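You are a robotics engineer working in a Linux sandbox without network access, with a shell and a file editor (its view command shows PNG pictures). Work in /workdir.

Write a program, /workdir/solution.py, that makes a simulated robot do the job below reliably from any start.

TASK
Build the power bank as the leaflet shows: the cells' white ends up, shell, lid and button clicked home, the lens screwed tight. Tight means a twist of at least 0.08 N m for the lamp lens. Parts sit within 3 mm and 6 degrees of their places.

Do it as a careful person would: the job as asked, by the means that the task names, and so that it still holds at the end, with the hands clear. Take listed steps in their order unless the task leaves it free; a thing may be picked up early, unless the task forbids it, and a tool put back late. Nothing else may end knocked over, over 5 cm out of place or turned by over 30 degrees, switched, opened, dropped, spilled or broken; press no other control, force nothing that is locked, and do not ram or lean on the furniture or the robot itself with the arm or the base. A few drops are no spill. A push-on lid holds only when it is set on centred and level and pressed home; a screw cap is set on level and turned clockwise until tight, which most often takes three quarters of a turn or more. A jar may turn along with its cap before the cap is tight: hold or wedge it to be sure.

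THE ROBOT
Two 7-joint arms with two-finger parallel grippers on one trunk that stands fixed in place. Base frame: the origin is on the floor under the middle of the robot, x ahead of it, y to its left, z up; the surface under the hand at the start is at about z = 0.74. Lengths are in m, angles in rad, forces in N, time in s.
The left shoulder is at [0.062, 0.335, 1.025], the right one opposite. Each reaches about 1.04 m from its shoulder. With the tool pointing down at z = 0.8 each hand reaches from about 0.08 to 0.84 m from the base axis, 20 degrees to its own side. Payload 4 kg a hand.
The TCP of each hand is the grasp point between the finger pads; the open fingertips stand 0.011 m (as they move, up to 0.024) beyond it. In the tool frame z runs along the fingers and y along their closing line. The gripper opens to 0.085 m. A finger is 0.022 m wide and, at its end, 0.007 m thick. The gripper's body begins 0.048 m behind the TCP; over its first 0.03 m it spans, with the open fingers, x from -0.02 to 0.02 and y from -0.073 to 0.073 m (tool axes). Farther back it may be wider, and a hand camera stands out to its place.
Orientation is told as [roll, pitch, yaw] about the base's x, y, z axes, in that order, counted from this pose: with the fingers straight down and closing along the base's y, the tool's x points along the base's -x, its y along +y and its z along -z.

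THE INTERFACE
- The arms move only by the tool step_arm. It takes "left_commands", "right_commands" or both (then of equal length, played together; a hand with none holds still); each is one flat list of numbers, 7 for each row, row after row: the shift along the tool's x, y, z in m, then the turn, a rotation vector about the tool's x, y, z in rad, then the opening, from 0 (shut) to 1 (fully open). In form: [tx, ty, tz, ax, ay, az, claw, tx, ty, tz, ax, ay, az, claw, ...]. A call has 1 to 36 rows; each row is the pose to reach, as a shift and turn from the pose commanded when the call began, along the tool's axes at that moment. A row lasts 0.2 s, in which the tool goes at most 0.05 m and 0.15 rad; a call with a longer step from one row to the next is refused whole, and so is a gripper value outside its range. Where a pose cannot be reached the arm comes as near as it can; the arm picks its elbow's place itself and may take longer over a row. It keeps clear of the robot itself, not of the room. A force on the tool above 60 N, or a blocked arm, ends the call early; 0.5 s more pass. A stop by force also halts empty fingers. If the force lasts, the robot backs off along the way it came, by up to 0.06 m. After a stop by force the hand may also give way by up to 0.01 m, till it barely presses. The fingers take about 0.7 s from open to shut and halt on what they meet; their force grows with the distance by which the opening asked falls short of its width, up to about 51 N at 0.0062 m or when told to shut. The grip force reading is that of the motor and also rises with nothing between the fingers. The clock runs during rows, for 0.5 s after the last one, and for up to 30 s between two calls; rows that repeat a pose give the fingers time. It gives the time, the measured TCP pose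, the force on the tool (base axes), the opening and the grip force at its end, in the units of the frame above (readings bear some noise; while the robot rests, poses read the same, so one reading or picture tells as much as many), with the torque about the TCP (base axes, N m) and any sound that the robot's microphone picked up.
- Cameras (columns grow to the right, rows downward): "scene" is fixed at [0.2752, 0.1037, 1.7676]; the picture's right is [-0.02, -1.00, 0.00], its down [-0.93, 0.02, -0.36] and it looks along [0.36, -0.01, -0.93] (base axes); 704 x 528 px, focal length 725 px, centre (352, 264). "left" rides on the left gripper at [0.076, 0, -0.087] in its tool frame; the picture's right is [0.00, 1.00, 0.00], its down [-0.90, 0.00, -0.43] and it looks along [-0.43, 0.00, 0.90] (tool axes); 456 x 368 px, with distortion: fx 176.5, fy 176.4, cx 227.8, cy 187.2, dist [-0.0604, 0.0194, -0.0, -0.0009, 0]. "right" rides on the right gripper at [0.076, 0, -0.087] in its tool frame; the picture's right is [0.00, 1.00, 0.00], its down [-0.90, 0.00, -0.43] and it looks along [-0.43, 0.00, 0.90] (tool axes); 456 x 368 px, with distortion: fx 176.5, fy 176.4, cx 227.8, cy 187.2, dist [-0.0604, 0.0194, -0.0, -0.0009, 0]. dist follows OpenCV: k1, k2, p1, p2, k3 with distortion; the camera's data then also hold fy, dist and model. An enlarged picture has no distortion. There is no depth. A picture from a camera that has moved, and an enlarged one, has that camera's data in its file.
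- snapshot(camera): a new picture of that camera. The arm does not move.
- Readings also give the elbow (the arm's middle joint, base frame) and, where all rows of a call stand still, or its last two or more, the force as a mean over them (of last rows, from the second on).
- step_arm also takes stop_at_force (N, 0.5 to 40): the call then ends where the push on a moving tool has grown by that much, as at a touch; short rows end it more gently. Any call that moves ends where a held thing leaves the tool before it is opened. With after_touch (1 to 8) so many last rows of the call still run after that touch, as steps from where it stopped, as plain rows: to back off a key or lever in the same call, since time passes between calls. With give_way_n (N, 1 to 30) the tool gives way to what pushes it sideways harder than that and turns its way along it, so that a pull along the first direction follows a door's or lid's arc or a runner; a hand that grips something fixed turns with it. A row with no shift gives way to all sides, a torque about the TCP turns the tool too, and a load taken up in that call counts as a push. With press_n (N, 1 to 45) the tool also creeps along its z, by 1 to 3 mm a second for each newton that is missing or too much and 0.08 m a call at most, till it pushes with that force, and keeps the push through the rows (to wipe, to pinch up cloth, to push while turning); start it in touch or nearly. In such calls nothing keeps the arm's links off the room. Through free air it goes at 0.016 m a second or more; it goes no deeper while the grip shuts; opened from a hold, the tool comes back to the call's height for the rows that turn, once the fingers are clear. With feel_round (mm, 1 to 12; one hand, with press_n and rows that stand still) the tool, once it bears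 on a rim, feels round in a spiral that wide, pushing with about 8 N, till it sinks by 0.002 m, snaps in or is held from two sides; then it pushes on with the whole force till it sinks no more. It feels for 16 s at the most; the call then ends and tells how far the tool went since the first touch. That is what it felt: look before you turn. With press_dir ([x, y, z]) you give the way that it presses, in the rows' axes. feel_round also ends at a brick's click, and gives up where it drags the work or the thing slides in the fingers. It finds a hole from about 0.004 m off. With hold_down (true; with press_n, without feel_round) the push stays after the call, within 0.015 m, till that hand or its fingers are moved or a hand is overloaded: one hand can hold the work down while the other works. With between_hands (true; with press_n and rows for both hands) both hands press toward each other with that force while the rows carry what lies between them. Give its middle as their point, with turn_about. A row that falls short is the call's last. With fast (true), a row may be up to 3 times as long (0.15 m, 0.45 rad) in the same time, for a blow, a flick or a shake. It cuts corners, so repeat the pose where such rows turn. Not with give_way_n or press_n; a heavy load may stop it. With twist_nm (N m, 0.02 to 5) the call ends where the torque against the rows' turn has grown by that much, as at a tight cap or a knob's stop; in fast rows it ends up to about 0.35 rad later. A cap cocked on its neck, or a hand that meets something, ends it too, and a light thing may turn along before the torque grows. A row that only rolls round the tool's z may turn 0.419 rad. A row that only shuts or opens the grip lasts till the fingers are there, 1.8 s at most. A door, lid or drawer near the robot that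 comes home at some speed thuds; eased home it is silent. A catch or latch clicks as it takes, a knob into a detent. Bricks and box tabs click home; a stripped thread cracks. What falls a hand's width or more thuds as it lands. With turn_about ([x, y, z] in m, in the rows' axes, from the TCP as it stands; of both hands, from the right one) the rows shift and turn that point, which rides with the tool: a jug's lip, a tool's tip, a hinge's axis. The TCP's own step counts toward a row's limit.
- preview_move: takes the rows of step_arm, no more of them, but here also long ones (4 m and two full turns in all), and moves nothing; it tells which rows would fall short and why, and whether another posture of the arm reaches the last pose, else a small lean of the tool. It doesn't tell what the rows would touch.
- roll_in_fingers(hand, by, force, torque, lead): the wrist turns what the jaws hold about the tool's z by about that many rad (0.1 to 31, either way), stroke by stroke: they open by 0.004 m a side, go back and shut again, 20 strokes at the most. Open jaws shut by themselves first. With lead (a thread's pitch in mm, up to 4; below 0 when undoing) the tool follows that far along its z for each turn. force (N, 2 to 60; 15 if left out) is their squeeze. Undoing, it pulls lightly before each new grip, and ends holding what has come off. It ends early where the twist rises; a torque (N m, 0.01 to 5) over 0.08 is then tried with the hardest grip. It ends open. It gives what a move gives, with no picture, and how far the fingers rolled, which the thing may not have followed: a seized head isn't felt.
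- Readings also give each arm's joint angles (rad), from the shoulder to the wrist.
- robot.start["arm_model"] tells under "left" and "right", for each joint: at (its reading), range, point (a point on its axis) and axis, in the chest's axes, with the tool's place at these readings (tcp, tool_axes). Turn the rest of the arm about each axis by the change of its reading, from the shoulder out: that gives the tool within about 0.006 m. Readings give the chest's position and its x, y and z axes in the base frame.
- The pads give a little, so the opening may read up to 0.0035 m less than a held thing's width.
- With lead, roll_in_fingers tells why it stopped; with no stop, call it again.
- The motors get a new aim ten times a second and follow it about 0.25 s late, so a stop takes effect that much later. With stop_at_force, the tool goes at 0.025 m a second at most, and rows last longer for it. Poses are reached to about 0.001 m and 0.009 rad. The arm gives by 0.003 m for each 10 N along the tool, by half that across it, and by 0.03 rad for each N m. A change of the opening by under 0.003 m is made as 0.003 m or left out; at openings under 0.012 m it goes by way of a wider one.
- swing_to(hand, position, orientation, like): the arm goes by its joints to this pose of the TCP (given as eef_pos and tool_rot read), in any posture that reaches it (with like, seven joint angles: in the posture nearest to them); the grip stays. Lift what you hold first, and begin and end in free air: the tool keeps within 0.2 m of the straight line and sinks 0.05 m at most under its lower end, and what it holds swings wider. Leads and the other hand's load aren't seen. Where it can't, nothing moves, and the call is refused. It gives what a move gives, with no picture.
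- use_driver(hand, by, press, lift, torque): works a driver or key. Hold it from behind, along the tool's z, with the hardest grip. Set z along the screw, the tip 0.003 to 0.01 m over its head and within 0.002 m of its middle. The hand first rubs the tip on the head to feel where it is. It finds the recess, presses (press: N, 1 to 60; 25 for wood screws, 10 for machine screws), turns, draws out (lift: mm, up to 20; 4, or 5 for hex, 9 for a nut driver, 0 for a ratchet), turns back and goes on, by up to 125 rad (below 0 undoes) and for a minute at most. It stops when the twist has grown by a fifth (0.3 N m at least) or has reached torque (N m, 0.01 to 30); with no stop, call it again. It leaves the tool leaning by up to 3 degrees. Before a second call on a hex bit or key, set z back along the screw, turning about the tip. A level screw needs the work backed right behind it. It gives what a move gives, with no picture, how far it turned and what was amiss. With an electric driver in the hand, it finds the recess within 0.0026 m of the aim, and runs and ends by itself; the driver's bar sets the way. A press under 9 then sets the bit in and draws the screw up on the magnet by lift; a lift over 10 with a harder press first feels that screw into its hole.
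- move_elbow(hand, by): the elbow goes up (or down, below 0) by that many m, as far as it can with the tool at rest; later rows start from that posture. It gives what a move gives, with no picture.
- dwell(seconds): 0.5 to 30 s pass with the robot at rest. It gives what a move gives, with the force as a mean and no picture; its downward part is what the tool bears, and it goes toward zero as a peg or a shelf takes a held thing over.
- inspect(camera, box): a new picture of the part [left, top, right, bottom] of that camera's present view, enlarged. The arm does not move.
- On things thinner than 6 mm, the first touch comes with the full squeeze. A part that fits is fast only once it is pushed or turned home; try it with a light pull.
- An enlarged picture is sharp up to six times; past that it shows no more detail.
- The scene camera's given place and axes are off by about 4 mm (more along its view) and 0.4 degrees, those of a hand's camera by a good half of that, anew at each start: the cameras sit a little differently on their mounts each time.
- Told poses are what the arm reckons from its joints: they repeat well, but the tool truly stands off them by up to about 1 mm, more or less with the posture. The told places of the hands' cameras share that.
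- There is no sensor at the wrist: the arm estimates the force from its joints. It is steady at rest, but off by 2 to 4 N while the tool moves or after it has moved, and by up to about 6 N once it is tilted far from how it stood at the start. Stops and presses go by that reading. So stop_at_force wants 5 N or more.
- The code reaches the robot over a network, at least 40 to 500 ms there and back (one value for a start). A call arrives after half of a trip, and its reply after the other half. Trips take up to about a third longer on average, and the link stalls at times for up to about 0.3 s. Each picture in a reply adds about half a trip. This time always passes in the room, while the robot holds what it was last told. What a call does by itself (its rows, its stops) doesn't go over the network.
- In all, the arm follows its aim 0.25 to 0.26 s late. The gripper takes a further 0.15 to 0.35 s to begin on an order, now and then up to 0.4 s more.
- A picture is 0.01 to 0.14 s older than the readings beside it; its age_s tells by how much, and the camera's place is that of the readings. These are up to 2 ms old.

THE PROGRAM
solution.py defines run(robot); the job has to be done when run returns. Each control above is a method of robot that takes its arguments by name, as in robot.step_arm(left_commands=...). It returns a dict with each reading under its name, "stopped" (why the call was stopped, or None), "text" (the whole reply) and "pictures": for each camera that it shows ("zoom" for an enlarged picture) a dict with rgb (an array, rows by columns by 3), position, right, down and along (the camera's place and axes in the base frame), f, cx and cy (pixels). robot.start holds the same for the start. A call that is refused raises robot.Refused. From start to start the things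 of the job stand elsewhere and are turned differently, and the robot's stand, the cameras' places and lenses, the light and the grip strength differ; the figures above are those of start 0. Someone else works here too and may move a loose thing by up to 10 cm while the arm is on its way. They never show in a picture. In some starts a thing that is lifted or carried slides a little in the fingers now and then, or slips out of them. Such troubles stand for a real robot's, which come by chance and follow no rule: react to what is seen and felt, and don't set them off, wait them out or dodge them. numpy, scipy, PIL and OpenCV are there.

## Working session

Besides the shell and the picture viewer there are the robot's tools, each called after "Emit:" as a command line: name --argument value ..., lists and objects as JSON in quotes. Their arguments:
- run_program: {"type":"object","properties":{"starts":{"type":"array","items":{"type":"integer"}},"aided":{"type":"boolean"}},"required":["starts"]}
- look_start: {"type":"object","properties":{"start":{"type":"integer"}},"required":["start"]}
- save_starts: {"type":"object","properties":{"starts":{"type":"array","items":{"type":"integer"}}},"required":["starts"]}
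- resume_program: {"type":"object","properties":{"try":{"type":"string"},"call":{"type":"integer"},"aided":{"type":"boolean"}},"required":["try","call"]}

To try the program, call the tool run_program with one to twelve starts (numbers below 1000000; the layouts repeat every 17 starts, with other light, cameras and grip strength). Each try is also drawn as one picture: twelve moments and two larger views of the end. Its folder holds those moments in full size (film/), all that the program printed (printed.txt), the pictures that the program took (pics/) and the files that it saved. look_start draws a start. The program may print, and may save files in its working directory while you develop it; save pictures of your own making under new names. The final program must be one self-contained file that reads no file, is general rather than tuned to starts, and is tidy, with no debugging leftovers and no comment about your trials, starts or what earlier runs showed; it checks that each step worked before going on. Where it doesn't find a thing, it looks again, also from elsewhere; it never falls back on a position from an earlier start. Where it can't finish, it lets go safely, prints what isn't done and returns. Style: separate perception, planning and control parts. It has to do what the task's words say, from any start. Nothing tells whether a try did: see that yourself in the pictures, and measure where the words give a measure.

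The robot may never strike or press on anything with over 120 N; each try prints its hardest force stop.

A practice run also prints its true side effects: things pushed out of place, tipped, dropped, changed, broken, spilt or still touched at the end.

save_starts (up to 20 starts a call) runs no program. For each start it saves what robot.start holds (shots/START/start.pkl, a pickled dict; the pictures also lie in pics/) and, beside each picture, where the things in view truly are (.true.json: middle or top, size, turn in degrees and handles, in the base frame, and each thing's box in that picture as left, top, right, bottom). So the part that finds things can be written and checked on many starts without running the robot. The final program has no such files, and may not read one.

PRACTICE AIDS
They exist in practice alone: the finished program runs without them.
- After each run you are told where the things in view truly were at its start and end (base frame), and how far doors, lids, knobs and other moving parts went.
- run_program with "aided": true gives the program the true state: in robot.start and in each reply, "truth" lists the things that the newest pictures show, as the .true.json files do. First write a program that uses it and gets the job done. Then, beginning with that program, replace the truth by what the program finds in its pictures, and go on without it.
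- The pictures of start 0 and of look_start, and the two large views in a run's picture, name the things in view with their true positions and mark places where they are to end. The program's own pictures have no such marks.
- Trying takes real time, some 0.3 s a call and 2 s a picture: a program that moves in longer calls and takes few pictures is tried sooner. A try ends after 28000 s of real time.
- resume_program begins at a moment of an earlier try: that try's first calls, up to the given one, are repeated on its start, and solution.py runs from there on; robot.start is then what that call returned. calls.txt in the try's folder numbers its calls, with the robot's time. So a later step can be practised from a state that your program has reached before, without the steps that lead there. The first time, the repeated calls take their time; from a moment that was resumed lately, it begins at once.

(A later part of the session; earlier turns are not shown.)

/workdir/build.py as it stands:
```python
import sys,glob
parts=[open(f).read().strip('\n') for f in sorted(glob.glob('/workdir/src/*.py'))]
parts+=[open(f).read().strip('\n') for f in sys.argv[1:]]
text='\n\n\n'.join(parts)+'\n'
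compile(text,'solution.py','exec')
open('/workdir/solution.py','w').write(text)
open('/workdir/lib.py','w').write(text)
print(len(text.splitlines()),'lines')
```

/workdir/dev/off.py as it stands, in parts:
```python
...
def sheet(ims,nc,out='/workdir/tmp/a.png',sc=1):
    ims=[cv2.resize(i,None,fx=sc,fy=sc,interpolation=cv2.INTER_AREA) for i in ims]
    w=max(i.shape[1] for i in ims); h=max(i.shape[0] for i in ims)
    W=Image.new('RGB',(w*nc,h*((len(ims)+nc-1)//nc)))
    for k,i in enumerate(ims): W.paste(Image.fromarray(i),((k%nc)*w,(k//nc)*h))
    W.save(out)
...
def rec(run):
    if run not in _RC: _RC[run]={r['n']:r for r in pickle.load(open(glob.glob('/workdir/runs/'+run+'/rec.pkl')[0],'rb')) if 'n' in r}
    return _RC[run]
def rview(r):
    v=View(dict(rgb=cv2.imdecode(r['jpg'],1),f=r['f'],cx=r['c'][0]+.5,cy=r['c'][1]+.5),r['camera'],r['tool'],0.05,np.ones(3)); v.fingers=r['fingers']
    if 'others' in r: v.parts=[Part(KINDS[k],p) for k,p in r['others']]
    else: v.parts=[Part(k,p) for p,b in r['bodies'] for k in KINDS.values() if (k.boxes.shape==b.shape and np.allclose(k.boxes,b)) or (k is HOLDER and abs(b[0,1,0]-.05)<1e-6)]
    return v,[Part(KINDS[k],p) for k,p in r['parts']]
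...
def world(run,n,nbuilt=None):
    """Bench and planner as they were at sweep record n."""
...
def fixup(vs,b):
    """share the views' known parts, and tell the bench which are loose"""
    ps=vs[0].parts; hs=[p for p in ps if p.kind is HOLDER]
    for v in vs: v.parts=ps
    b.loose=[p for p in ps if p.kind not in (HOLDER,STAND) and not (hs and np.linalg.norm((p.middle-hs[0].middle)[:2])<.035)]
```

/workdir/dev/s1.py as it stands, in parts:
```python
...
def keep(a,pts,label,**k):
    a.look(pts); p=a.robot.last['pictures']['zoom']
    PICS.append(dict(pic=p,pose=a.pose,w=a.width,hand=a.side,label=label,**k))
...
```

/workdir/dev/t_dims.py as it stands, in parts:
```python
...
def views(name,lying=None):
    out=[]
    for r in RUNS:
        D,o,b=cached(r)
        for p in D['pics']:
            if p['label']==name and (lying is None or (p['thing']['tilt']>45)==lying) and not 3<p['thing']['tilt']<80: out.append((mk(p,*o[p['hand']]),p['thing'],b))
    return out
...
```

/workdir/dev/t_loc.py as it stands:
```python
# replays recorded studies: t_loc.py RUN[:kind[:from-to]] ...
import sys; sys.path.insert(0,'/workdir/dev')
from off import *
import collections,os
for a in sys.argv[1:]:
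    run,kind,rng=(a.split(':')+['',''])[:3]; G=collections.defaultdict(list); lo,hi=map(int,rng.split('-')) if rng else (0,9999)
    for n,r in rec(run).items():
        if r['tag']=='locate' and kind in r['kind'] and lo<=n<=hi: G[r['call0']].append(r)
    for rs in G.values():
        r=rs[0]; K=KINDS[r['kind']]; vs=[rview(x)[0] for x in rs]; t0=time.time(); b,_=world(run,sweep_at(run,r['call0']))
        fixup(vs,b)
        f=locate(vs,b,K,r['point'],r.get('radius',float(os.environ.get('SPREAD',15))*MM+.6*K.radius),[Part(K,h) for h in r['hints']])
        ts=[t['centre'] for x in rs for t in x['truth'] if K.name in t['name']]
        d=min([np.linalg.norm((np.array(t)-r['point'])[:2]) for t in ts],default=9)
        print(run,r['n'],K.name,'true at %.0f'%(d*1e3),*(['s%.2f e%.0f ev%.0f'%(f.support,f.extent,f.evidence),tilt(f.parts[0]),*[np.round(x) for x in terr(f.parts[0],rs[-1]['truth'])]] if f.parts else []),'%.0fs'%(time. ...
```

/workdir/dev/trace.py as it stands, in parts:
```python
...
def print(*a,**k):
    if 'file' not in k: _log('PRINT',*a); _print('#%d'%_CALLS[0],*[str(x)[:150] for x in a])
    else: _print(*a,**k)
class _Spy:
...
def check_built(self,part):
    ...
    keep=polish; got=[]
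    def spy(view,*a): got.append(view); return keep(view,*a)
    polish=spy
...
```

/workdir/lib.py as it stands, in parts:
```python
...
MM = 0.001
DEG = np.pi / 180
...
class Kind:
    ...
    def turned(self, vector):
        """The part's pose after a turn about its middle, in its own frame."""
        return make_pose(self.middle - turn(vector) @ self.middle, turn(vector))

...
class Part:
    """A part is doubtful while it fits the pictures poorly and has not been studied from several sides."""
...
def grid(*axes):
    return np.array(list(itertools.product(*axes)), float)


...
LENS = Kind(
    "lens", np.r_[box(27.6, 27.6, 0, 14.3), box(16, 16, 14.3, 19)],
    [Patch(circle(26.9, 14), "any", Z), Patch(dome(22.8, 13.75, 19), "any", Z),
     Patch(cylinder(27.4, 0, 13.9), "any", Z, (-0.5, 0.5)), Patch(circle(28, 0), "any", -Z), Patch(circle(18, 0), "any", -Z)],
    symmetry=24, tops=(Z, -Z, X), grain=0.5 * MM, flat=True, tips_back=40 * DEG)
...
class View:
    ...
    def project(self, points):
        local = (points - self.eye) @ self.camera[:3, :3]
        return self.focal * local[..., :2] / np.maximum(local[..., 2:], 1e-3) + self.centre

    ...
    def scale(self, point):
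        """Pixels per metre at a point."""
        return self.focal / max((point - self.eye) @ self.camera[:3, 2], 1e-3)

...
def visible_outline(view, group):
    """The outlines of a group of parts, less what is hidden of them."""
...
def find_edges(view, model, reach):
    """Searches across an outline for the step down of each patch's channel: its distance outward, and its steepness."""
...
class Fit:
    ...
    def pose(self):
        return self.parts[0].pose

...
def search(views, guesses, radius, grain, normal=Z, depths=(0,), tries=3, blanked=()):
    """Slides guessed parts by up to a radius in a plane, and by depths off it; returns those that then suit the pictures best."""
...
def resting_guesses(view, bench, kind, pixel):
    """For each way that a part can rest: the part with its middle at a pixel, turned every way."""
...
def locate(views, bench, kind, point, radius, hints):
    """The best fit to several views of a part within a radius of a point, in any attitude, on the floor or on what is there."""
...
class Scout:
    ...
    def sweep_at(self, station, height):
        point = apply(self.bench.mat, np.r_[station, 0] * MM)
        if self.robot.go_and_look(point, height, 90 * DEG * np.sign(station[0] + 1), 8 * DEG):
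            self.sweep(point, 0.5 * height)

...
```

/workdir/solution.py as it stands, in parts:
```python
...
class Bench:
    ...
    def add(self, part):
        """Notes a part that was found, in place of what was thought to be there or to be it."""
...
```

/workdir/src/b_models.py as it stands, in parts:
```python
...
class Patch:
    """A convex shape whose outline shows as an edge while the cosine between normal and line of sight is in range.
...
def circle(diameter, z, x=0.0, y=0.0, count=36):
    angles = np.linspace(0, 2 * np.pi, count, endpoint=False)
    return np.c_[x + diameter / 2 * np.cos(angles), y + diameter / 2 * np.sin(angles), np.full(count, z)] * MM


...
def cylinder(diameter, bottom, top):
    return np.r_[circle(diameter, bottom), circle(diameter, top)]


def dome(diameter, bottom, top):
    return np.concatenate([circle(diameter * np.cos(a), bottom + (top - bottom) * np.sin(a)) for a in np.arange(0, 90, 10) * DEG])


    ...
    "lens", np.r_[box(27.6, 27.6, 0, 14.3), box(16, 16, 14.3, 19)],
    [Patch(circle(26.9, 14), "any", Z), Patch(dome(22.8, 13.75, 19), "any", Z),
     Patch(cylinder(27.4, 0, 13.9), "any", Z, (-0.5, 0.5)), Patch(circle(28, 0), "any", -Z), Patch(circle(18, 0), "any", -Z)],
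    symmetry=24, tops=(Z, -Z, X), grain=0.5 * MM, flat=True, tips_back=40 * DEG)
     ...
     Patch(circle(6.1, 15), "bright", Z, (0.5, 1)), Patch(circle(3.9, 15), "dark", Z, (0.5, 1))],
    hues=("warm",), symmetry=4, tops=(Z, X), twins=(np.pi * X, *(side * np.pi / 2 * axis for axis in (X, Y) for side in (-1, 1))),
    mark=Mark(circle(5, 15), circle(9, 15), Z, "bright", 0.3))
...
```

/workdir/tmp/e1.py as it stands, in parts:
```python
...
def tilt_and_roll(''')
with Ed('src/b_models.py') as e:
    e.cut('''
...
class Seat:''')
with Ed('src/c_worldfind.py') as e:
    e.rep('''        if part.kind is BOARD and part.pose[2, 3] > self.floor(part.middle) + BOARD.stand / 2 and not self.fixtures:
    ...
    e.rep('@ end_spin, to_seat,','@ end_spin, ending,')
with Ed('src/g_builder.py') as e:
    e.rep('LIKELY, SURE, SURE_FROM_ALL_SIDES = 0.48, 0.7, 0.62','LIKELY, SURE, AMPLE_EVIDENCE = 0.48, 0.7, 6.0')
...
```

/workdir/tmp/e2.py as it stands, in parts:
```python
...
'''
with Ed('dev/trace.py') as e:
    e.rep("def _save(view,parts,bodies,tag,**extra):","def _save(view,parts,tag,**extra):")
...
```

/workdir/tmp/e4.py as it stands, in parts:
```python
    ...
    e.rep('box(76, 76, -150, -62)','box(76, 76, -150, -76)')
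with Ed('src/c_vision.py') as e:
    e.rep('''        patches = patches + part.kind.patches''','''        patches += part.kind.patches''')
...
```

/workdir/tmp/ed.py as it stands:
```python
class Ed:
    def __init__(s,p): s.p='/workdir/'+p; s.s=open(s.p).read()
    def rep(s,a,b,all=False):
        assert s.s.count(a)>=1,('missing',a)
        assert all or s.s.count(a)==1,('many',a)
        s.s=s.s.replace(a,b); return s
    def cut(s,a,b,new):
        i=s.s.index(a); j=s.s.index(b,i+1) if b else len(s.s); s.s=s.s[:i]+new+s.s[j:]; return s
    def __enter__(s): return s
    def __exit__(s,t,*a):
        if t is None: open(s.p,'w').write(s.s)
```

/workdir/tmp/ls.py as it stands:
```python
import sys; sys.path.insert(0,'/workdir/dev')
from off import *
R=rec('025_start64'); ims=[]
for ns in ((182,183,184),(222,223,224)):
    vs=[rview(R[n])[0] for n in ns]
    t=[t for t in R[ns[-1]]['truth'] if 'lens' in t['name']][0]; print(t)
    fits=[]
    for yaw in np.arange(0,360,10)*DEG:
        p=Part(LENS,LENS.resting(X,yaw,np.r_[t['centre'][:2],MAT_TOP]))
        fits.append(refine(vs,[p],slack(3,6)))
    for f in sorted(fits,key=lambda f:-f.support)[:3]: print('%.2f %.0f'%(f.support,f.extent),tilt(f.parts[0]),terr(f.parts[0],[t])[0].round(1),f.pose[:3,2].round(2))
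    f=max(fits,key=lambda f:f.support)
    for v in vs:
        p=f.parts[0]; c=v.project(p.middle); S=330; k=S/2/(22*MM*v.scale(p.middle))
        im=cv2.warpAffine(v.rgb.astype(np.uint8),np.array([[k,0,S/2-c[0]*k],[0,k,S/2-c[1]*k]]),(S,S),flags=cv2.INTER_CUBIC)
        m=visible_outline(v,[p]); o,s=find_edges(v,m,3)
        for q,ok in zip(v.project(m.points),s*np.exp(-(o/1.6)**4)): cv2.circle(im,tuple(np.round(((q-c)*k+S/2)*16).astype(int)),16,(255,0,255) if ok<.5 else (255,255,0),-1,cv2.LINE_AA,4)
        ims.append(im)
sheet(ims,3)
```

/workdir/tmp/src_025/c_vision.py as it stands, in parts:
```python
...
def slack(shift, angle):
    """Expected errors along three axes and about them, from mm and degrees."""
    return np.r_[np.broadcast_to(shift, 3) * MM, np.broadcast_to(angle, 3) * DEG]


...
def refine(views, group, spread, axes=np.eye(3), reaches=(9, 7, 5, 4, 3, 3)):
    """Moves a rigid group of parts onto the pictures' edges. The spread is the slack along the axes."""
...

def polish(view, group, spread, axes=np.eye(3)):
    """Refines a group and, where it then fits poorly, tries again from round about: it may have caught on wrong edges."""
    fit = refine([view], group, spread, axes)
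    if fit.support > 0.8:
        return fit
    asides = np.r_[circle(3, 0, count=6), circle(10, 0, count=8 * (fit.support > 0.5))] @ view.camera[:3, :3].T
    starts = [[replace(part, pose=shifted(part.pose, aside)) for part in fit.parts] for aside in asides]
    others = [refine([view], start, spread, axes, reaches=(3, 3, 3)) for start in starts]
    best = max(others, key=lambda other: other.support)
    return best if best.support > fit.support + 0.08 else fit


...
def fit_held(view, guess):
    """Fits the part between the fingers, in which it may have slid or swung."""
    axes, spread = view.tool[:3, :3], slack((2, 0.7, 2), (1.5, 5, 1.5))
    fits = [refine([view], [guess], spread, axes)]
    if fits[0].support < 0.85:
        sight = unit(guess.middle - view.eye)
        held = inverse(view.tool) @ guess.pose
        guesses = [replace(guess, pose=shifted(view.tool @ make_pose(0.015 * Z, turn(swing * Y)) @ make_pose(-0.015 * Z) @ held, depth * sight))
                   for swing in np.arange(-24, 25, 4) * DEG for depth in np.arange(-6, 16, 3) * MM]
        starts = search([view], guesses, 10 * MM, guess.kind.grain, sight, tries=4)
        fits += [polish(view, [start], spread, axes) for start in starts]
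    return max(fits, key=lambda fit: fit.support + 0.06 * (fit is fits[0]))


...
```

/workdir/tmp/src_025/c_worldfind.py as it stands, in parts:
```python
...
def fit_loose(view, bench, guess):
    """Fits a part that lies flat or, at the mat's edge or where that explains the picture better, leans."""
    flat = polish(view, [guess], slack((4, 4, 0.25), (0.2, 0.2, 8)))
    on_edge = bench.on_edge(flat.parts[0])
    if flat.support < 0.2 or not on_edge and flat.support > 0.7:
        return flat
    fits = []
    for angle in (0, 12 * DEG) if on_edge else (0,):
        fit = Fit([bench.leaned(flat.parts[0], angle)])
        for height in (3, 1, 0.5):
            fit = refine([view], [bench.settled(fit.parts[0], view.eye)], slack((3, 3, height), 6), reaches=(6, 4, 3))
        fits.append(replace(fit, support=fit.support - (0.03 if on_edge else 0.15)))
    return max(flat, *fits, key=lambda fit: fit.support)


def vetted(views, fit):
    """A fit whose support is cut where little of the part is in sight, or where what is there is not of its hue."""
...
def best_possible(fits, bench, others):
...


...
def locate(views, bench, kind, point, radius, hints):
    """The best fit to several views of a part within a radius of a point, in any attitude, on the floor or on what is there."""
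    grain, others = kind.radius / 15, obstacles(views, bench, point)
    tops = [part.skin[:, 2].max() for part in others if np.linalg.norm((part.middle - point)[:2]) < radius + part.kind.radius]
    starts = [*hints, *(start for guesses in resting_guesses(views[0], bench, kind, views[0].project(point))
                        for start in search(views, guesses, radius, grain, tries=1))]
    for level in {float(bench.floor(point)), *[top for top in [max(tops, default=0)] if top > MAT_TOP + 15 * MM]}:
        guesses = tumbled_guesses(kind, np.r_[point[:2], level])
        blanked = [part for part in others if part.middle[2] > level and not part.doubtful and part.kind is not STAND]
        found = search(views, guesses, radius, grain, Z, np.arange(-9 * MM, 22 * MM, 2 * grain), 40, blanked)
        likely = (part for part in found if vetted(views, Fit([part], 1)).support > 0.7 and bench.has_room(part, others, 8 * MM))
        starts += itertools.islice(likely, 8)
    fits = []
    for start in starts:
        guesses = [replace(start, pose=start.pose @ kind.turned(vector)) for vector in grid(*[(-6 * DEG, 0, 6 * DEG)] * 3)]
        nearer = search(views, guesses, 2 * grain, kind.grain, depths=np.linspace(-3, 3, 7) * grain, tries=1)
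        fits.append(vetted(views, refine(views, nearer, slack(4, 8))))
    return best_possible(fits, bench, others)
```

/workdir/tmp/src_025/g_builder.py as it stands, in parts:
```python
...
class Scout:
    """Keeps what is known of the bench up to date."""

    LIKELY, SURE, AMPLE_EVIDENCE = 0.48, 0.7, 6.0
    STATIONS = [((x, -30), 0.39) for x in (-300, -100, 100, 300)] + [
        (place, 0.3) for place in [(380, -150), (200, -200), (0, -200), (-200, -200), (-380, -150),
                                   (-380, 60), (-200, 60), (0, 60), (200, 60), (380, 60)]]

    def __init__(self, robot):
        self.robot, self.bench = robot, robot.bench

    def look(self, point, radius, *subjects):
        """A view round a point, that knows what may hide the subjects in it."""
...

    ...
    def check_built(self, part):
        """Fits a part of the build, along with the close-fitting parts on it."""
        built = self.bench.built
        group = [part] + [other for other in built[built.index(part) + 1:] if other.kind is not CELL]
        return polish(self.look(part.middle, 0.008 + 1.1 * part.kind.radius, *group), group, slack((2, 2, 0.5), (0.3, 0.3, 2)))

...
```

View /workdir/tmp/a.png

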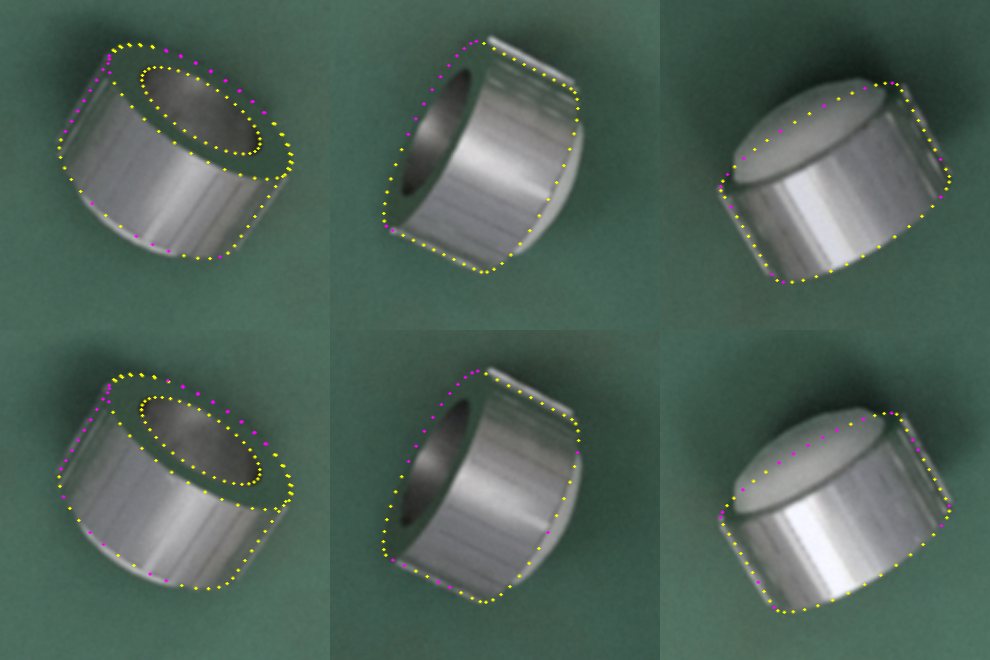

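```bash
cd /workdir/tmp && python3 - <<'E'
from ed import Ed
with Ed('src/b_models.py') as e:
    e.rep('''    [Patch(circle(26.9, 14), "any", Z), Patch(dome(22.8, 13.75, 19), "any", Z),
     Patch(cylinder(27.4, 0, 13.9), "any", Z, (-0.5, 0.5)), Patch(circle(28, 0), "any", -Z), Patch(circle(18, 0), "any", -Z)],''',
'''    [Patch(circle(26.9, 14), "any", Z), Patch(dome(22.8, 13.75, 19), "any", Z, (0, 1)),
     Patch(cylinder(27.6, 0, 13.9), "any", Z, (-0.5, 0.5)),
     Patch(circle(28, 0), "any", -Z), Patch(circle(18, 0), "any", -Z, (0.1, 1))],''')
    e.rep('''symmetry=4, tops=(Z, X), twins''','''symmetry=4, tops=(Z, X, -Z), twins''')
with Ed('src/c_worldfind.py') as e:
    e.rep('''for start in search(views, guesses, radius, grain, tries=1))]''','''for start in search(views, guesses, radius, grain, tries=3))]''')
    e.rep('''grain, others = kind.radius / 15, obstacles''','''grain, others = max(kind.radius / 15, radius / 45), obstacles''')
E
cd .. && python3 build.py && python3 dev/t_loc.py 025_start64:lens:170-196 025_start64:lens:222-230 025_start64:lens:256-262 025_start69:button:240-270; python3 tmp/crop.py 20 330 3 025_start69:252,253,254,261,262,263
```

```text
2075 lines
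025_start64 173 lens true at 1 s0.81 e90 ev37 174 [0. 0. 1.] 174 8s
025_start64 182 lens true at 0 s0.56 e118 ev19 88 [-3.  2.  2.] 95 8s
025_start64 185 lens true at 43 s0.30 e74 ev-7 51 [-12.  -2.   2.] 95 6s
025_start64 188 lens true at 50 s0.39 e87 ev-1 82 [-4.  7.  8.] 95 7s
025_start64 191 lens true at 2 s0.56 e84 ev14 88 [-3.  2.  2.] 95 16s
025_start64 194 lens true at 2 s0.54 e102 ev15 86 [-3.  3.  2.] 95 6s
025_start64 222 lens true at 2 s0.51 e118 ev13 88 [-3.  2.  3.] 95 6s
025_start64 225 lens true at 1 s0.61 e84 ev17 87 [-3.  2.  3.] 95 17s
025_start64 228 lens true at 1 s0.53 e102 ev13 87 [-4.  2.  3.] 95 6s
025_start64 256 lens true at 0 s0.53 e119 ev16 88 [-3.  2.  3.] 95 6s
025_start64 259 lens true at 1 s0.59 e84 ev16 88 [-3.  2.  2.] 95 15s
025_start64 262 lens true at 1 s0.54 e45 ev6 86 [-4.  1.  0.] 95 2s
025_start69 249 button true at 9000 s0.00 e48 ev-19 89 [nan nan nan] nan 11s
025_start69 252 button true at 9000 s0.74 e51 ev17 180 [nan nan nan] nan 11s
025_start69 255 button true at 9000 s0.50 e18 ev2 90 [nan nan nan] nan 53s
025_start69 258 button true at 9000 36s
025_start69 261 button true at 9000 s0.73 e51 ev17 179 [nan nan nan] nan 13s
025_start69 264 button true at 9000 s0.00 e27 ev-11 90 [nan nan nan] nan 24s
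```

View /workdir/tmp/a.png

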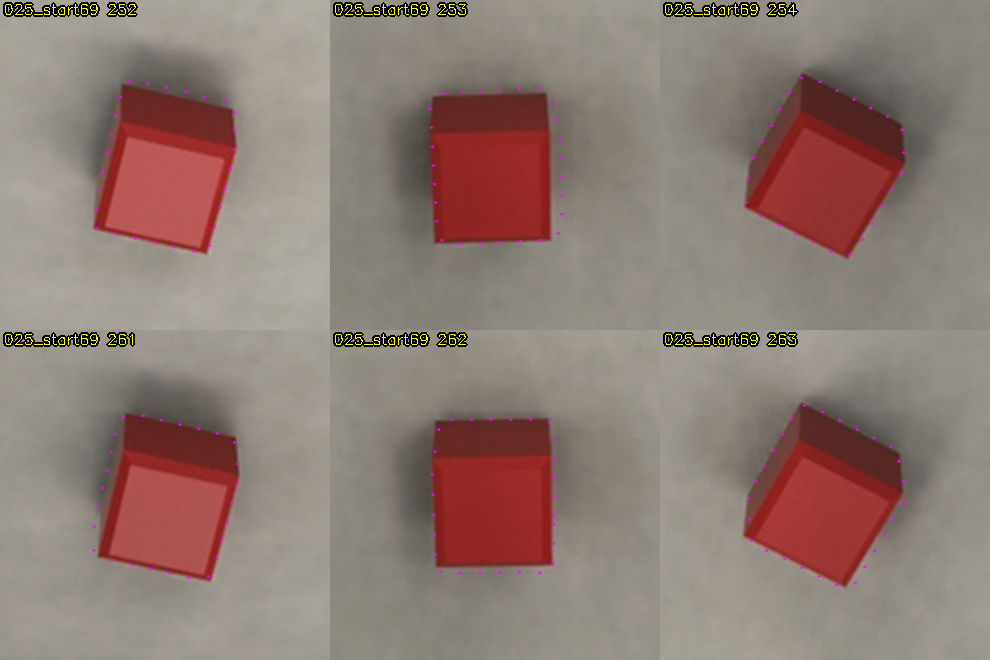

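```bash
cd /workdir/tmp && python3 - <<'E'
from ed import Ed
with Ed('src/c_vision.py') as e:
    e.rep('def polish(view, group,','def polish(views, group,')
    e.rep('''    fit = refine([view], group, spread, axes)
    if fit.support > 0.8''','''    fit = refine(views, group, spread, axes)
    if fit.support > 0.8''')
    e.rep('''(fit.support > 0.5))] @ view.camera''','''(fit.support > 0.5))] @ views[0].camera''')
    e.rep('others = [refine([view], start,','others = [refine(views, start,')
    e.rep('polish(view, [start], spread, axes)','polish([view], [start], spread, axes)')
with Ed('src/c_worldfind.py') as e:
    e.rep('flat = polish(view, [guess]','flat = polish([view], [guess]')
    e.rep('''slack(4, 8))))
    return best_possible(fits, bench, others)''','''slack(4, 8))))
    fits.sort(key=lambda fit: -fit.evidence)
    fits += [vetted(views, polish(views, fit.parts, slack(4, 8))) for fit in fits[:3]]
    return best_possible(fits, bench, others)''')
with Ed('src/g_builder.py') as e:
    e.rep('''        return polish(self.look(part.middle, 0.008 + 1.1 * part.kind.radius, *group), group, slack((2, 2, 0.5), (0.3, 0.3, 2)))''',
'''        view = self.look(part.middle, 0.008 + 1.1 * part.kind.radius, *group)
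        return polish([view], group, slack((2, 2, 0.5), (0.3, 0.3, 2)))''')
    e.rep('0.48, 0.7, 6.0','0.48, 0.7, 5.0')
with Ed('dev/trace.py') as e:
    e.rep('def spy(view,*a): got.append(view); return keep(view,*a)','def spy(views,*a): got.append(views[0]); return keep(views,*a)')
E
cd .. && python3 build.py && python3 dev/t_loc.py 025_start64:lens:170-196 025_start64:lens:222-230 025_start64:lens:256-262 025_start69:button:250-254
```

```text
2078 lines
025_start64 173 lens true at 1 s0.81 e90 ev37 174 [0. 0. 1.] 174 8s
025_start64 182 lens true at 0 s0.56 e118 ev19 88 [-3.  2.  2.] 95 8s
025_start64 185 lens true at 43 s0.30 e74 ev-7 51 [-12.  -2.   2.] 95 7s
025_start64 188 lens true at 50 s0.51 e77 ev9 82 [-3.  3.  2.] 95 8s
025_start64 191 lens true at 2 s0.56 e84 ev14 88 [-3.  2.  2.] 95 17s
025_start64 194 lens true at 2 s0.54 e102 ev15 86 [-3.  3.  2.] 95 8s
025_start64 222 lens true at 2 s0.51 e118 ev13 88 [-3.  2.  3.] 95 8s
025_start64 225 lens true at 1 s0.61 e84 ev18 87 [-3.  2.  3.] 95 16s
025_start64 228 lens true at 1 s0.54 e102 ev15 88 [-3.  2.  2.] 95 7s
025_start64 256 lens true at 0 s0.53 e119 ev16 88 [-3.  2.  3.] 95 8s
025_start64 259 lens true at 1 s0.59 e84 ev16 88 [-3.  2.  2.] 95 17s
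025_start64 262 lens true at 1 s0.54 e45 ev6 86 [-4.  1.  0.] 95 3s
025_start69 250 button true at 9000 s0.00 e31 ev-12 90 [nan nan nan] nan 9s
025_start69 252 button true at 9000 s0.74 e51 ev17 180 [nan nan nan] nan 15s
```

```bash
cd /workdir && cat >> tmp/ls.py <<'E'
ims=[]
for ns in ((182,183,184),):
    rs=[R[n] for n in ns]; vs=[rview(x)[0] for x in rs]; b,_=world('025_start64',sweep_at('025_start64',rs[0]['call0'])); fixup(vs,b)
    f=locate(vs,b,LENS,rs[0]['point'],rs[0]['radius'],[]); print(f.support,f.extent,f.pose[:3,2].round(2),f.parts[0].middle)
    for v in vs:
        p=f.parts[0]; c=v.project(p.middle); S=330; k=S/2/(22*MM*v.scale(p.middle))
        im=cv2.warpAffine(v.rgb.astype(np.uint8),np.array([[k,0,S/2-c[0]*k],[0,k,S/2-c[1]*k]]),(S,S),flags=cv2.INTER_CUBIC)
        m=visible_outline(v,[p]); o,s=find_edges(v,m,3)
        for q,ok in zip(v.project(m.points),s*np.exp(-(o/1.6)**4)): cv2.circle(im,tuple(np.round(((q-c)*k+S/2)*16).astype(int)),16,(255,0,255) if ok<.5 else (255,255,0),-1,cv2.LINE_AA,4)
        ims.append(im)
sheet(ims,3)
E
python3 tmp/ls.py
```

```text
{'name': 'lamp lens', 'centre': [0.612, -0.132, 0.76], 'size': [0.028, 0.028, 0.019], 'yaw': -114.0, 'tilt': 95, 'foot_top_z': [0.742, 0.778]}
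0.74 103 96 [-0.  -1.   0.4] [ 0.71 -0.7  -0.1 ]
0.73 103 96 [ 0.1 -0.9  0.3] [ 0.7  -0.71 -0.1 ]
0.47 102 93 [ 0.1 -0.3 -0.1] [ 0.8  -0.6  -0.05]
{'name': 'lamp lens', 'centre': [0.612, -0.132, 0.76], 'size': [0.028, 0.028, 0.019], 'yaw': -114.0, 'tilt': 95, 'foot_top_z': [0.742, 0.778]}
0.72 103 95 [ 0.1 -1.   1. ] [ 0.7  -0.71 -0.09]
0.71 103 95 [ 0.2 -1.   0.9] [ 0.7  -0.71 -0.09]
0.50 102 93 [ 0.4 -0.4  0.1] [ 0.78 -0.63 -0.05]
0.5576455960114307 118.33448048388246 [-0.69  0.72  0.04] [ 0.61 -0.13  0.76]
```

View /workdir/tmp/a.png

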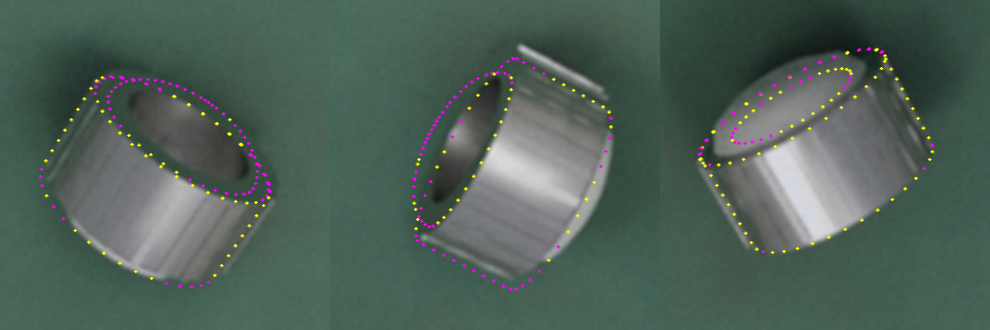

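```bash
cd /workdir && cat > tmp/ls2.py <<'E'
import sys; sys.path.insert(0,'/workdir/dev')
from off import *
R=rec('025_start64')
rs=[R[n] for n in (182,183,184)]; vs=[rview(x)[0] for x in rs]; b,_=world('025_start64',sweep_at('025_start64',rs[0]['call0'])); fixup(vs,b)
kind=LENS; point=rs[0]['point']; radius=rs[0]['radius']; grain=kind.radius/15
print(point*1e3,radius,grain)
guesses=list(resting_guesses(vs[0],b,kind,vs[0].project(point)))[2]
for s in search(vs,guesses,radius,grain,tries=6):
    g=[replace(s,pose=s.pose@kind.turned(v)) for v in grid(*[(-6*DEG,0,6*DEG)]*3)]
    n=search(vs,g,2*grain,kind.grain,depths=np.linspace(-3,3,7)*grain,tries=1)
    f=refine(vs,n,slack(4,8)); f0=refine(vs,[s],slack(4,8))
    print(s.pose[:3,2].round(2),(s.middle*1e3).round(1),'|',n[0].pose[:3,2].round(2),(n[0].middle*1e3).round(1),'%.2f %.2f'%(f.support,f0.support))
E
python3 tmp/ls2.py
```

```text
[ 612.15 -131.89  755.49] 0.02802331754968756 0.0014470352832986178
[-0.87 -0.5   0.  ] [ 610.5 -130.   759.8] | [-0.87 -0.5   0.  ] [ 611.  -131.   756.9] 0.36 0.33
[-0.59  0.81  0.  ] [ 609.1 -128.6  759.8] | [-0.67  0.74  0.1 ] [ 608.2 -130.1  762.7] 0.56 0.45
[0.74 0.67 0.  ] [ 611.9 -130.   759.8] | [0.8  0.59 0.11] [ 612.9 -131.   755.5] 0.35 0.40
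[-0.67 -0.74  0.  ] [ 607.7 -134.2  759.8] | [-0.67 -0.74  0.  ] [ 607.7 -134.2  756.9] 0.43 0.43
[0.5  0.87 0.  ] [ 609.1 -134.2  759.8] | [0.58 0.8  0.1 ] [ 610.1 -135.2  756.9] 0.38 0.44
[-0.87  0.5   0.  ] [ 610.5 -130.   759.8] | [-0.8   0.59 -0.1 ] [ 609.6 -131.5  761.2] 0.41 0.38
```

```bash
cd /workdir/tmp && python3 - <<'E'
from ed import Ed
with Ed('src/c_worldfind.py') as e:
    e.cut('''    fits = []
    for start in starts:
        guesses = [replace(start, pose=start.pose @ kind.turned(vector))''','''    return best_possible(fits, bench, others)''' ,'''    fits = []
    for start in starts:
        guesses = [replace(start, pose=start.pose @ kind.turned(vector)) for vector in grid(*[(-6 * DEG, 0, 6 * DEG)] * 3)]
        nearer = search(views, guesses, 2 * grain, kind.grain, depths=np.linspace(-3, 3, 7) * grain, tries=1)
        fits.append(vetted(views, refine(views, nearer, slack(4, 8))))
    rivals = [Part(kind, fit.pose @ kind.turned(flip * X)) for fit in sorted(fits, key=lambda fit: -fit.evidence)[:3]
              for flip in (0, np.pi)]
    fits += [vetted(views, polish(views, [rival], slack(4, 8))) for rival in rivals]
''')
E
cd .. && tail -24 src/c_worldfind.py
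```

```text
    return [Part(kind, kind.resting(top, yaw, floor_point)) for top in tops for yaw in np.arange(0, 360, 15) * DEG]


def locate(views, bench, kind, point, radius, hints):
    """The best fit to several views of a part within a radius of a point, in any attitude, on the floor or on what is there."""
    grain, others = max(kind.radius / 15, radius / 45), obstacles(views, bench, point)
    tops = [part.skin[:, 2].max() for part in others if np.linalg.norm((part.middle - point)[:2]) < radius + part.kind.radius]
    starts = [*hints, *(start for guesses in resting_guesses(views[0], bench, kind, views[0].project(point))
                        for start in search(views, guesses, radius, grain, tries=3))]
    for level in {float(bench.floor(point)), *[top for top in [max(tops, default=0)] if top > MAT_TOP + 15 * MM]}:
        guesses = tumbled_guesses(kind, np.r_[point[:2], level])
        blanked = [part for part in others if part.middle[2] > level and not part.doubtful and part.kind is not STAND]
        found = search(views, guesses, radius, grain, Z, np.arange(-9 * MM, 22 * MM, 2 * grain), 40, blanked)
        likely = (part for part in found if vetted(views, Fit([part], 1)).support > 0.7 and bench.has_room(part, others, 8 * MM))
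        starts += itertools.islice(likely, 8)
    fits = []
    for start in starts:
        guesses = [replace(start, pose=start.pose @ kind.turned(vector)) for vector in grid(*[(-6 * DEG, 0, 6 * DEG)] * 3)]
        nearer = search(views, guesses, 2 * grain, kind.grain, depths=np.linspace(-3, 3, 7) * grain, tries=1)
        fits.append(vetted(views, refine(views, nearer, slack(4, 8))))
    rivals = [Part(kind, fit.pose @ kind.turned(flip * X)) for fit in sorted(fits, key=lambda fit: -fit.evidence)[:3]
              for flip in (0, np.pi)]
    fits += [vetted(views, polish(views, [rival], slack(4, 8))) for rival in rivals]
    return best_possible(fits, bench, others)
```

```bash
cd /workdir && python3 build.py && (python3 dev/t_loc.py 025_start64:lens:182-183 025_start64:lens:191-196 025_start64:lens:222-230 025_start64:lens:256-262 > tmp/o1.txt & python3 dev/t_loc.py 025_start67 025_start68 > tmp/o2.txt; wait); cat tmp/o1.txt tmp/o2.txt; grep -h LOCATE runs/025_start6[78]/trace.txt | sed 's/  */ /g' | cut -c1-120
```

```text
2079 lines
Still running in the background as job /tmp/bash_jobs.1000/3ccebadf101b (pid 8094).
```

```bash
cat /tmp/bash_jobs.1000/3ccebadf101b/stdout | cut -c1-110
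```

```text
2079 lines
025_start64 182 lens true at 0 s0.54 e59 ev8 38 [-1.  2.  7.] 95 7s
025_start64 191 lens true at 2 s0.56 e84 ev14 88 [-3.  2.  2.] 95 22s
025_start64 194 lens true at 2 s0.54 e102 ev15 86 [-3.  3.  2.] 95 10s
025_start64 222 lens true at 2 s0.51 e118 ev13 88 [-3.  2.  3.] 95 10s
025_start64 225 lens true at 1 s0.61 e84 ev18 87 [-3.  2.  3.] 95 23s
025_start64 228 lens true at 1 s0.54 e102 ev15 88 [-3.  2.  2.] 95 10s
025_start64 256 lens true at 0 s0.53 e119 ev16 88 [-3.  2.  3.] 95 10s
025_start64 259 lens true at 1 s0.59 e84 ev16 88 [-3.  2.  2.] 95 25s
025_start64 262 lens true at 1 s0.54 e45 ev6 86 [-4.  1.  0.] 95 4s
025_start67 61 cover true at 1 s0.92 e228 ev118 0 [ 1. -0.  2.] 0 25s
025_start67 78 board true at 9000 s0.94 e98 ev53 179 [nan nan nan] nan 65s
025_start67 85 board true at 1 s0.84 e159 ev70 1 [ 1. -0.  1.] 0 37s
025_start67 101 shell true at 1 s0.98 e194 ev114 0 [ 1. -0.  2.] 0 8s
025_start67 111 lid true at 2 s0.72 e256 ev81 173 [ 0.  0. -3.] 174 49s
025_start67 121 lid true at 1 s0.91 e260 ev132 0 [ 1. -0.  2.] 0 32s
025_start67 131 lens true at 0 s0.84 e95 ev42 1 [ 0. -0.  1.] 0 26s
025_start67 142 button true at 2 s0.71 e33 ev10 91 [ 0. -0. -0.] 55 26s
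025_start67 145 button true at 44 s0.47 e28 ev2 79 [ 36. -13. 121.] 55 54s
025_start67 148 button true at 70 39s
025_start67 151 button true at 1 s0.73 e33 ev11 90 [ 0. -0.  0.] 55 32s
025_start68 39 cell true at 13 s0.88 e44 ev21 89 [-0. -2.  1.] 90 9s
025_start68 74 cover true at 2 s0.89 e229 ev112 0 [-0. -1.  0.] 0 32s
025_start68 94 board true at 2 s0.89 e158 ev77 2 [-0. -2.  0.] 0 29s
025_start68 111 shell true at 57 s0.99 e124 ev74 106 [-0. -1.  1.] 107 16s
025_start68 135 lid true at 4 s0.75 e258 ev91 173 [-3. -2. -1.] 174 30s
025_start68 143 lid true at 2 s0.89 e259 ev128 0 [-0. -1. -0.] 0 30s
025_start68 160 lens true at 1 s0.89 e95 ev47 1 [-0. -1.  0.] 0 9s
025_start68 176 button true at 9000 s0.97 e45 ev26 179 [nan nan nan] nan 28s
025_start68 184 button true at 9000 s0.95 e50 ev28 179 [nan nan nan] nan 15s
025_start68 192 button true at 9000 s0.85 e50 ev23 179 [nan nan nan] nan 15s
025_start68 201 button true at 1 s0.98 e50 ev29 180 [-1. -1. -1.] 180 13s
 213 403 LOCATE cover <61> <62> <63> cover [569.9 151.8 756.8] t0 s0.92 e228 err[ 0.9 -0.2 1.8] tilt 0 11s
 272 519 LOCATE board <78> <79> <80> board [606. 117.1 752.1] t179 s0.94 e98 41s
 303 607 LOCATE board <85> <86> <87> board [591.7 222.9 751.8] t1 s0.84 e159 err[ 0.7 -0.1 0.8] tilt 0 17s
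 370 746 LOCATE shell <101> <102> <103> shell [682.6 206.9 784.5] t0 s0.98 e194 err[ 0.6 -0.1 1.5] tilt 0 5s
 430 879 LOCATE lid <111> <112> <113> lid [687.2 85.4 752.1] t174 s0.71 e256 err[ 0.2 0.4 -2.9] tilt 174 39s
 464 969 LOCATE lid <121> <122> <123> lid [585. 218.6 757.9] t0 s0.91 e260 err[ 1. -0.4 1.9] tilt 0 14s
 520 1086 LOCATE lens <131> <132> <133> lens [572.2 57.9 852.6] t1 s0.84 e95 err[ 0.2 -0.1 0.6] tilt 0 16s
 574 1252 LOCATE button <142> <143> <144> button [588.2 -28.4 754.8] t91 s0.71 e33 err[ 0.2 -0.4 -0.2] tilt 55
 585 1296 LOCATE button <145> <146> <147> button [588.7 -29.2 758.3] t86 s0.65 e23 err[ 0.7 -1.2 3.3] tilt 55 
 596 1349 LOCATE button <148> <149> <150> button [588.1 -28.7 760.5] t108 s0.68 e16 err[ 0.1 -0.7 5.5] tilt 55
 607 1403 LOCATE button <151> <152> <153> button [588.3 -28.2 755.4] t90 s0.73 e33 err[ 0.3 -0.2 0.4] tilt 55 
 122 242 LOCATE cell <39> <40> <41> cell [715.6 83.3 755.9] t90 s0.88 e44 err[-0.4 -1.7 0.9] tilt 90 7s
 255 531 LOCATE cover <74> <75> <76> cover [699.6 207.6 755.2] t0 s0.89 e229 err[-0.4 -1.4 0.2] tilt 0 23s
 335 700 LOCATE board <94> <95> <96> board [709.8 277.4 751.1] t2 s0.90 e158 err[-0.2 -1.6 0.1] tilt 0 20s
 392 815 LOCATE shell <111> <112> <113> shell [713.9 70.9 783.6] t106 s0.99 e124 err[-0.1 -1.1 0.6] tilt 107 1
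 508 1078 LOCATE lid <135> <136> <137> lid [696.3 18.1 753.8] t173 s0.75 e258 err[-2.7 -1.9 -1.2] tilt 174 16s
 543 1164 LOCATE lid <143> <144> <145> lid [582. -55.4 755.8] t0 s0.89 e259 err[-0. -1.4 -0.2] tilt 0 24s
 626 1350 LOCATE lens <160> <161> <162> lens [640.8 21. 755.4] t1 s0.89 e95 err[-0.2 -1. 0.4] tilt 0 6s
 701 1546 LOCATE button <176> <177> <178> button [592.4 130.5 752.2] t87 s0.88 e45 24s
 751 1676 LOCATE button <184> <185> <186> button [610.3 -81.6 752.4] t86 s0.86 e50 10s
 802 1792 LOCATE button <192> <193> <194> button [609.6 -83.3 752. ] t88 s0.79 e50 11s
 852 1902 LOCATE button <201> <202> <203> button [608.4 -82.9 751.4] t93 s0.83 e50 err[-0.6 -0.9 -1.6] tilt 18
```

```bash
cd /workdir/tmp && python3 - <<'E'
from ed import Ed
with Ed('src/c_worldfind.py') as e:
    e.cut('''    fits = []
    for start in starts:
        guesses = [replace(start, pose=start.pose @ kind.turned(vector))''','''    return best_possible(fits, bench, others)''' ,'''    fits = sorted((fit_near(views, start, 2 * grain) for start in starts), key=lambda fit: -fit.evidence)
    fits += [fit_near(views, Part(kind, fit.pose @ kind.turned(np.pi * X)), 4 * grain) for fit in fits[:3]]
''')
    e.rep('''def locate(views,''','''def fit_near(views, start, radius):
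    """The best fit within a small radius and a small turn of a guess."""
    kind = start.kind
    guesses = [replace(start, pose=start.pose @ kind.turned(vector)) for vector in grid(*[(-6 * DEG, 0, 6 * DEG)] * 3)]
    nearer = search(views, guesses, radius, kind.grain, depths=np.linspace(-1.5, 1.5, 7) * radius, tries=1)
    return vetted(views, refine(views, nearer, slack(4, 8)))


def locate(views,''')
E
cd .. && python3 build.py && (python3 dev/t_loc.py 025_start64:lens:182-184 025_start64:lens:191-196  > tmp/o1.txt & python3 dev/t_loc.py 025_start64:lens:222-230 025_start64:lens:256-258 > tmp/o2.txt; wait); cat tmp/o1.txt tmp/o2.txt
```

```text
2081 lines
025_start64 182 lens true at 0 s0.73 e103 ev34 96 [ 0. -1.  0.] 95 11s
025_start64 191 lens true at 2 s0.67 e83 ev23 96 [-0. -1.  1.] 95 29s
025_start64 194 lens true at 2 s0.67 e100 ev27 95 [-0. -1.  1.] 95 10s
025_start64 222 lens true at 2 s0.72 e103 ev33 95 [ 0. -1.  1.] 95 12s
025_start64 225 lens true at 1 s0.70 e83 ev25 96 [ 0. -1.  1.] 95 28s
025_start64 228 lens true at 1 s0.72 e100 ev32 96 [ 0. -1.  1.] 95 10s
025_start64 256 lens true at 0 s0.72 e103 ev33 96 [ 0. -1.  1.] 95 9s
```

```bash
cd /workdir && (KIND="lens button" python3 dev/t_reg.py '022_*' '025_start67' > tmp/o1.txt & KIND="lens button" python3 dev/t_reg.py '019_*' '025_start68' > tmp/o2.txt; wait); cat tmp/o1.txt tmp/o2.txt | cut -c1-140
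```

```text
02262 16 lens s0.89 new [-2.  1.  1.] 3 old [-2.  1.  1.] 0 true 0 d0.46
02567 140 button s0.68 new [ 1. -2. -2.] 90 old [ 1. -2. -2.] 90 true 55 d0.32
button 19 support [0.68 0.85 0.99] err new [1.1 1.7] old [1.1 2.5]
lens 13 support [0.65 0.73 0.88] err new [1.3 1.5] old [1.3 2.2]
45.558035373687744
01950 14 button s0.92 new [2. 3. 0.] 0 old [2. 3. 0.] 0 true 0 d0.46
01950 16 lens s0.79 new [2. 2. 1.] 0 old [2. 2. 1.] 0 true 0 d0.40
button 13 support [0.88 0.91 0.96] err new [1.3 1.8] old [1.3 1.7]
lens 14 support [0.76 0.8  0.86] err new [1.5 1.8] old [1.3 1.7]
35.402360677719116
```

```bash
cd /workdir && cat build.py && awk 'length>130 {print FILENAME":"FNR": "length}' src/*.py; awk 'length>120' solution.py | wc -l; python3 - <<'E'
import ast,re,collections
s=open('/workdir/solution.py').read(); t=ast.parse(s)
names=set()
for n in ast.walk(t):
    if isinstance(n,(ast.FunctionDef,ast.ClassDef)): names.add(n.name)
    if isinstance(n,ast.Name) and isinstance(n.ctx,ast.Store): names.add(n.id)
    if isinstance(n,ast.Attribute) and isinstance(n.ctx,ast.Store): names.add(n.attr)
    if isinstance(n,ast.alias): names.add(n.asname or n.name)
    if isinstance(n,ast.arg): names.add(n.arg)
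for n in sorted(names):
    if len(re.findall(r'\b'+re.escape(n)+r'\b',s))<2: print('once',n)
for f in ast.walk(t):
    if isinstance(f,ast.FunctionDef):
        st={n.id for n in ast.walk(f) if isinstance(n,ast.Name) and isinstance(n.ctx,ast.Store)}|{a.arg for a in f.args.args}
        ld={n.id for n in ast.walk(f) if isinstance(n,ast.Name) and isinstance(n.ctx,ast.Load)}
        u=st-ld-{'_','self'}
        if u: print('unused',f.name,u)
        if f.end_lineno-f.lineno>30: print('long',f.name,f.end_lineno-f.lineno)
E
grep -n "elbow" solution.py | head -20
```

```text
import sys,glob
parts=[open(f).read().strip('\n') for f in sorted(glob.glob('/workdir/src/*.py'))]
parts+=[open(f).read().strip('\n') for f in sys.argv[1:]]
text='\n\n\n'.join(parts)+'\n'
compile(text,'solution.py','exec')
open('/workdir/solution.py','w').write(text)
open('/workdir/lib.py','w').write(text)
print(len(text.splitlines()),'lines')
src/b_models.py:181: 139
src/b_models.py:206: 134
src/b_models.py:244: 132
src/b_models.py:284: 133
src/c_vision.py:172: 131
src/c_vision.py:217: 131
src/c_vision.py:318: 144
src/c_worldfind.py:191: 134
src/e_planner.py:26: 134
src/e_planner.py:178: 131
src/g_builder.py:340: 132
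73
once __post_init__
once run
1094:    """One arm's joint angles for tool poses, with the elbow straight above the line from shoulder to wrist."""
1132:    def swung_elbows(self, poses):
1133:        """The elbow's places once it has swung into the plane of shoulder, wrist and tool, as the arm tends to let it."""
1235:        free &= self.bench.from_wall(self.kinematics[side].swung_elbows(poses)) > self.ELBOW_ROOM
1455:        self.joints, self.elbow = np.array(reply[self.side + "_joint angles"]), np.array(reply[self.side + "_elbow"])
1525:        """Goes by the joints into the elbow-up posture at a goal."""
1531:        """Whether the joints have drifted far from the elbow-up posture."""
1615:        """Raises the empty hand and swings it to a high goal, which also undoes any drift of the elbow."""
```

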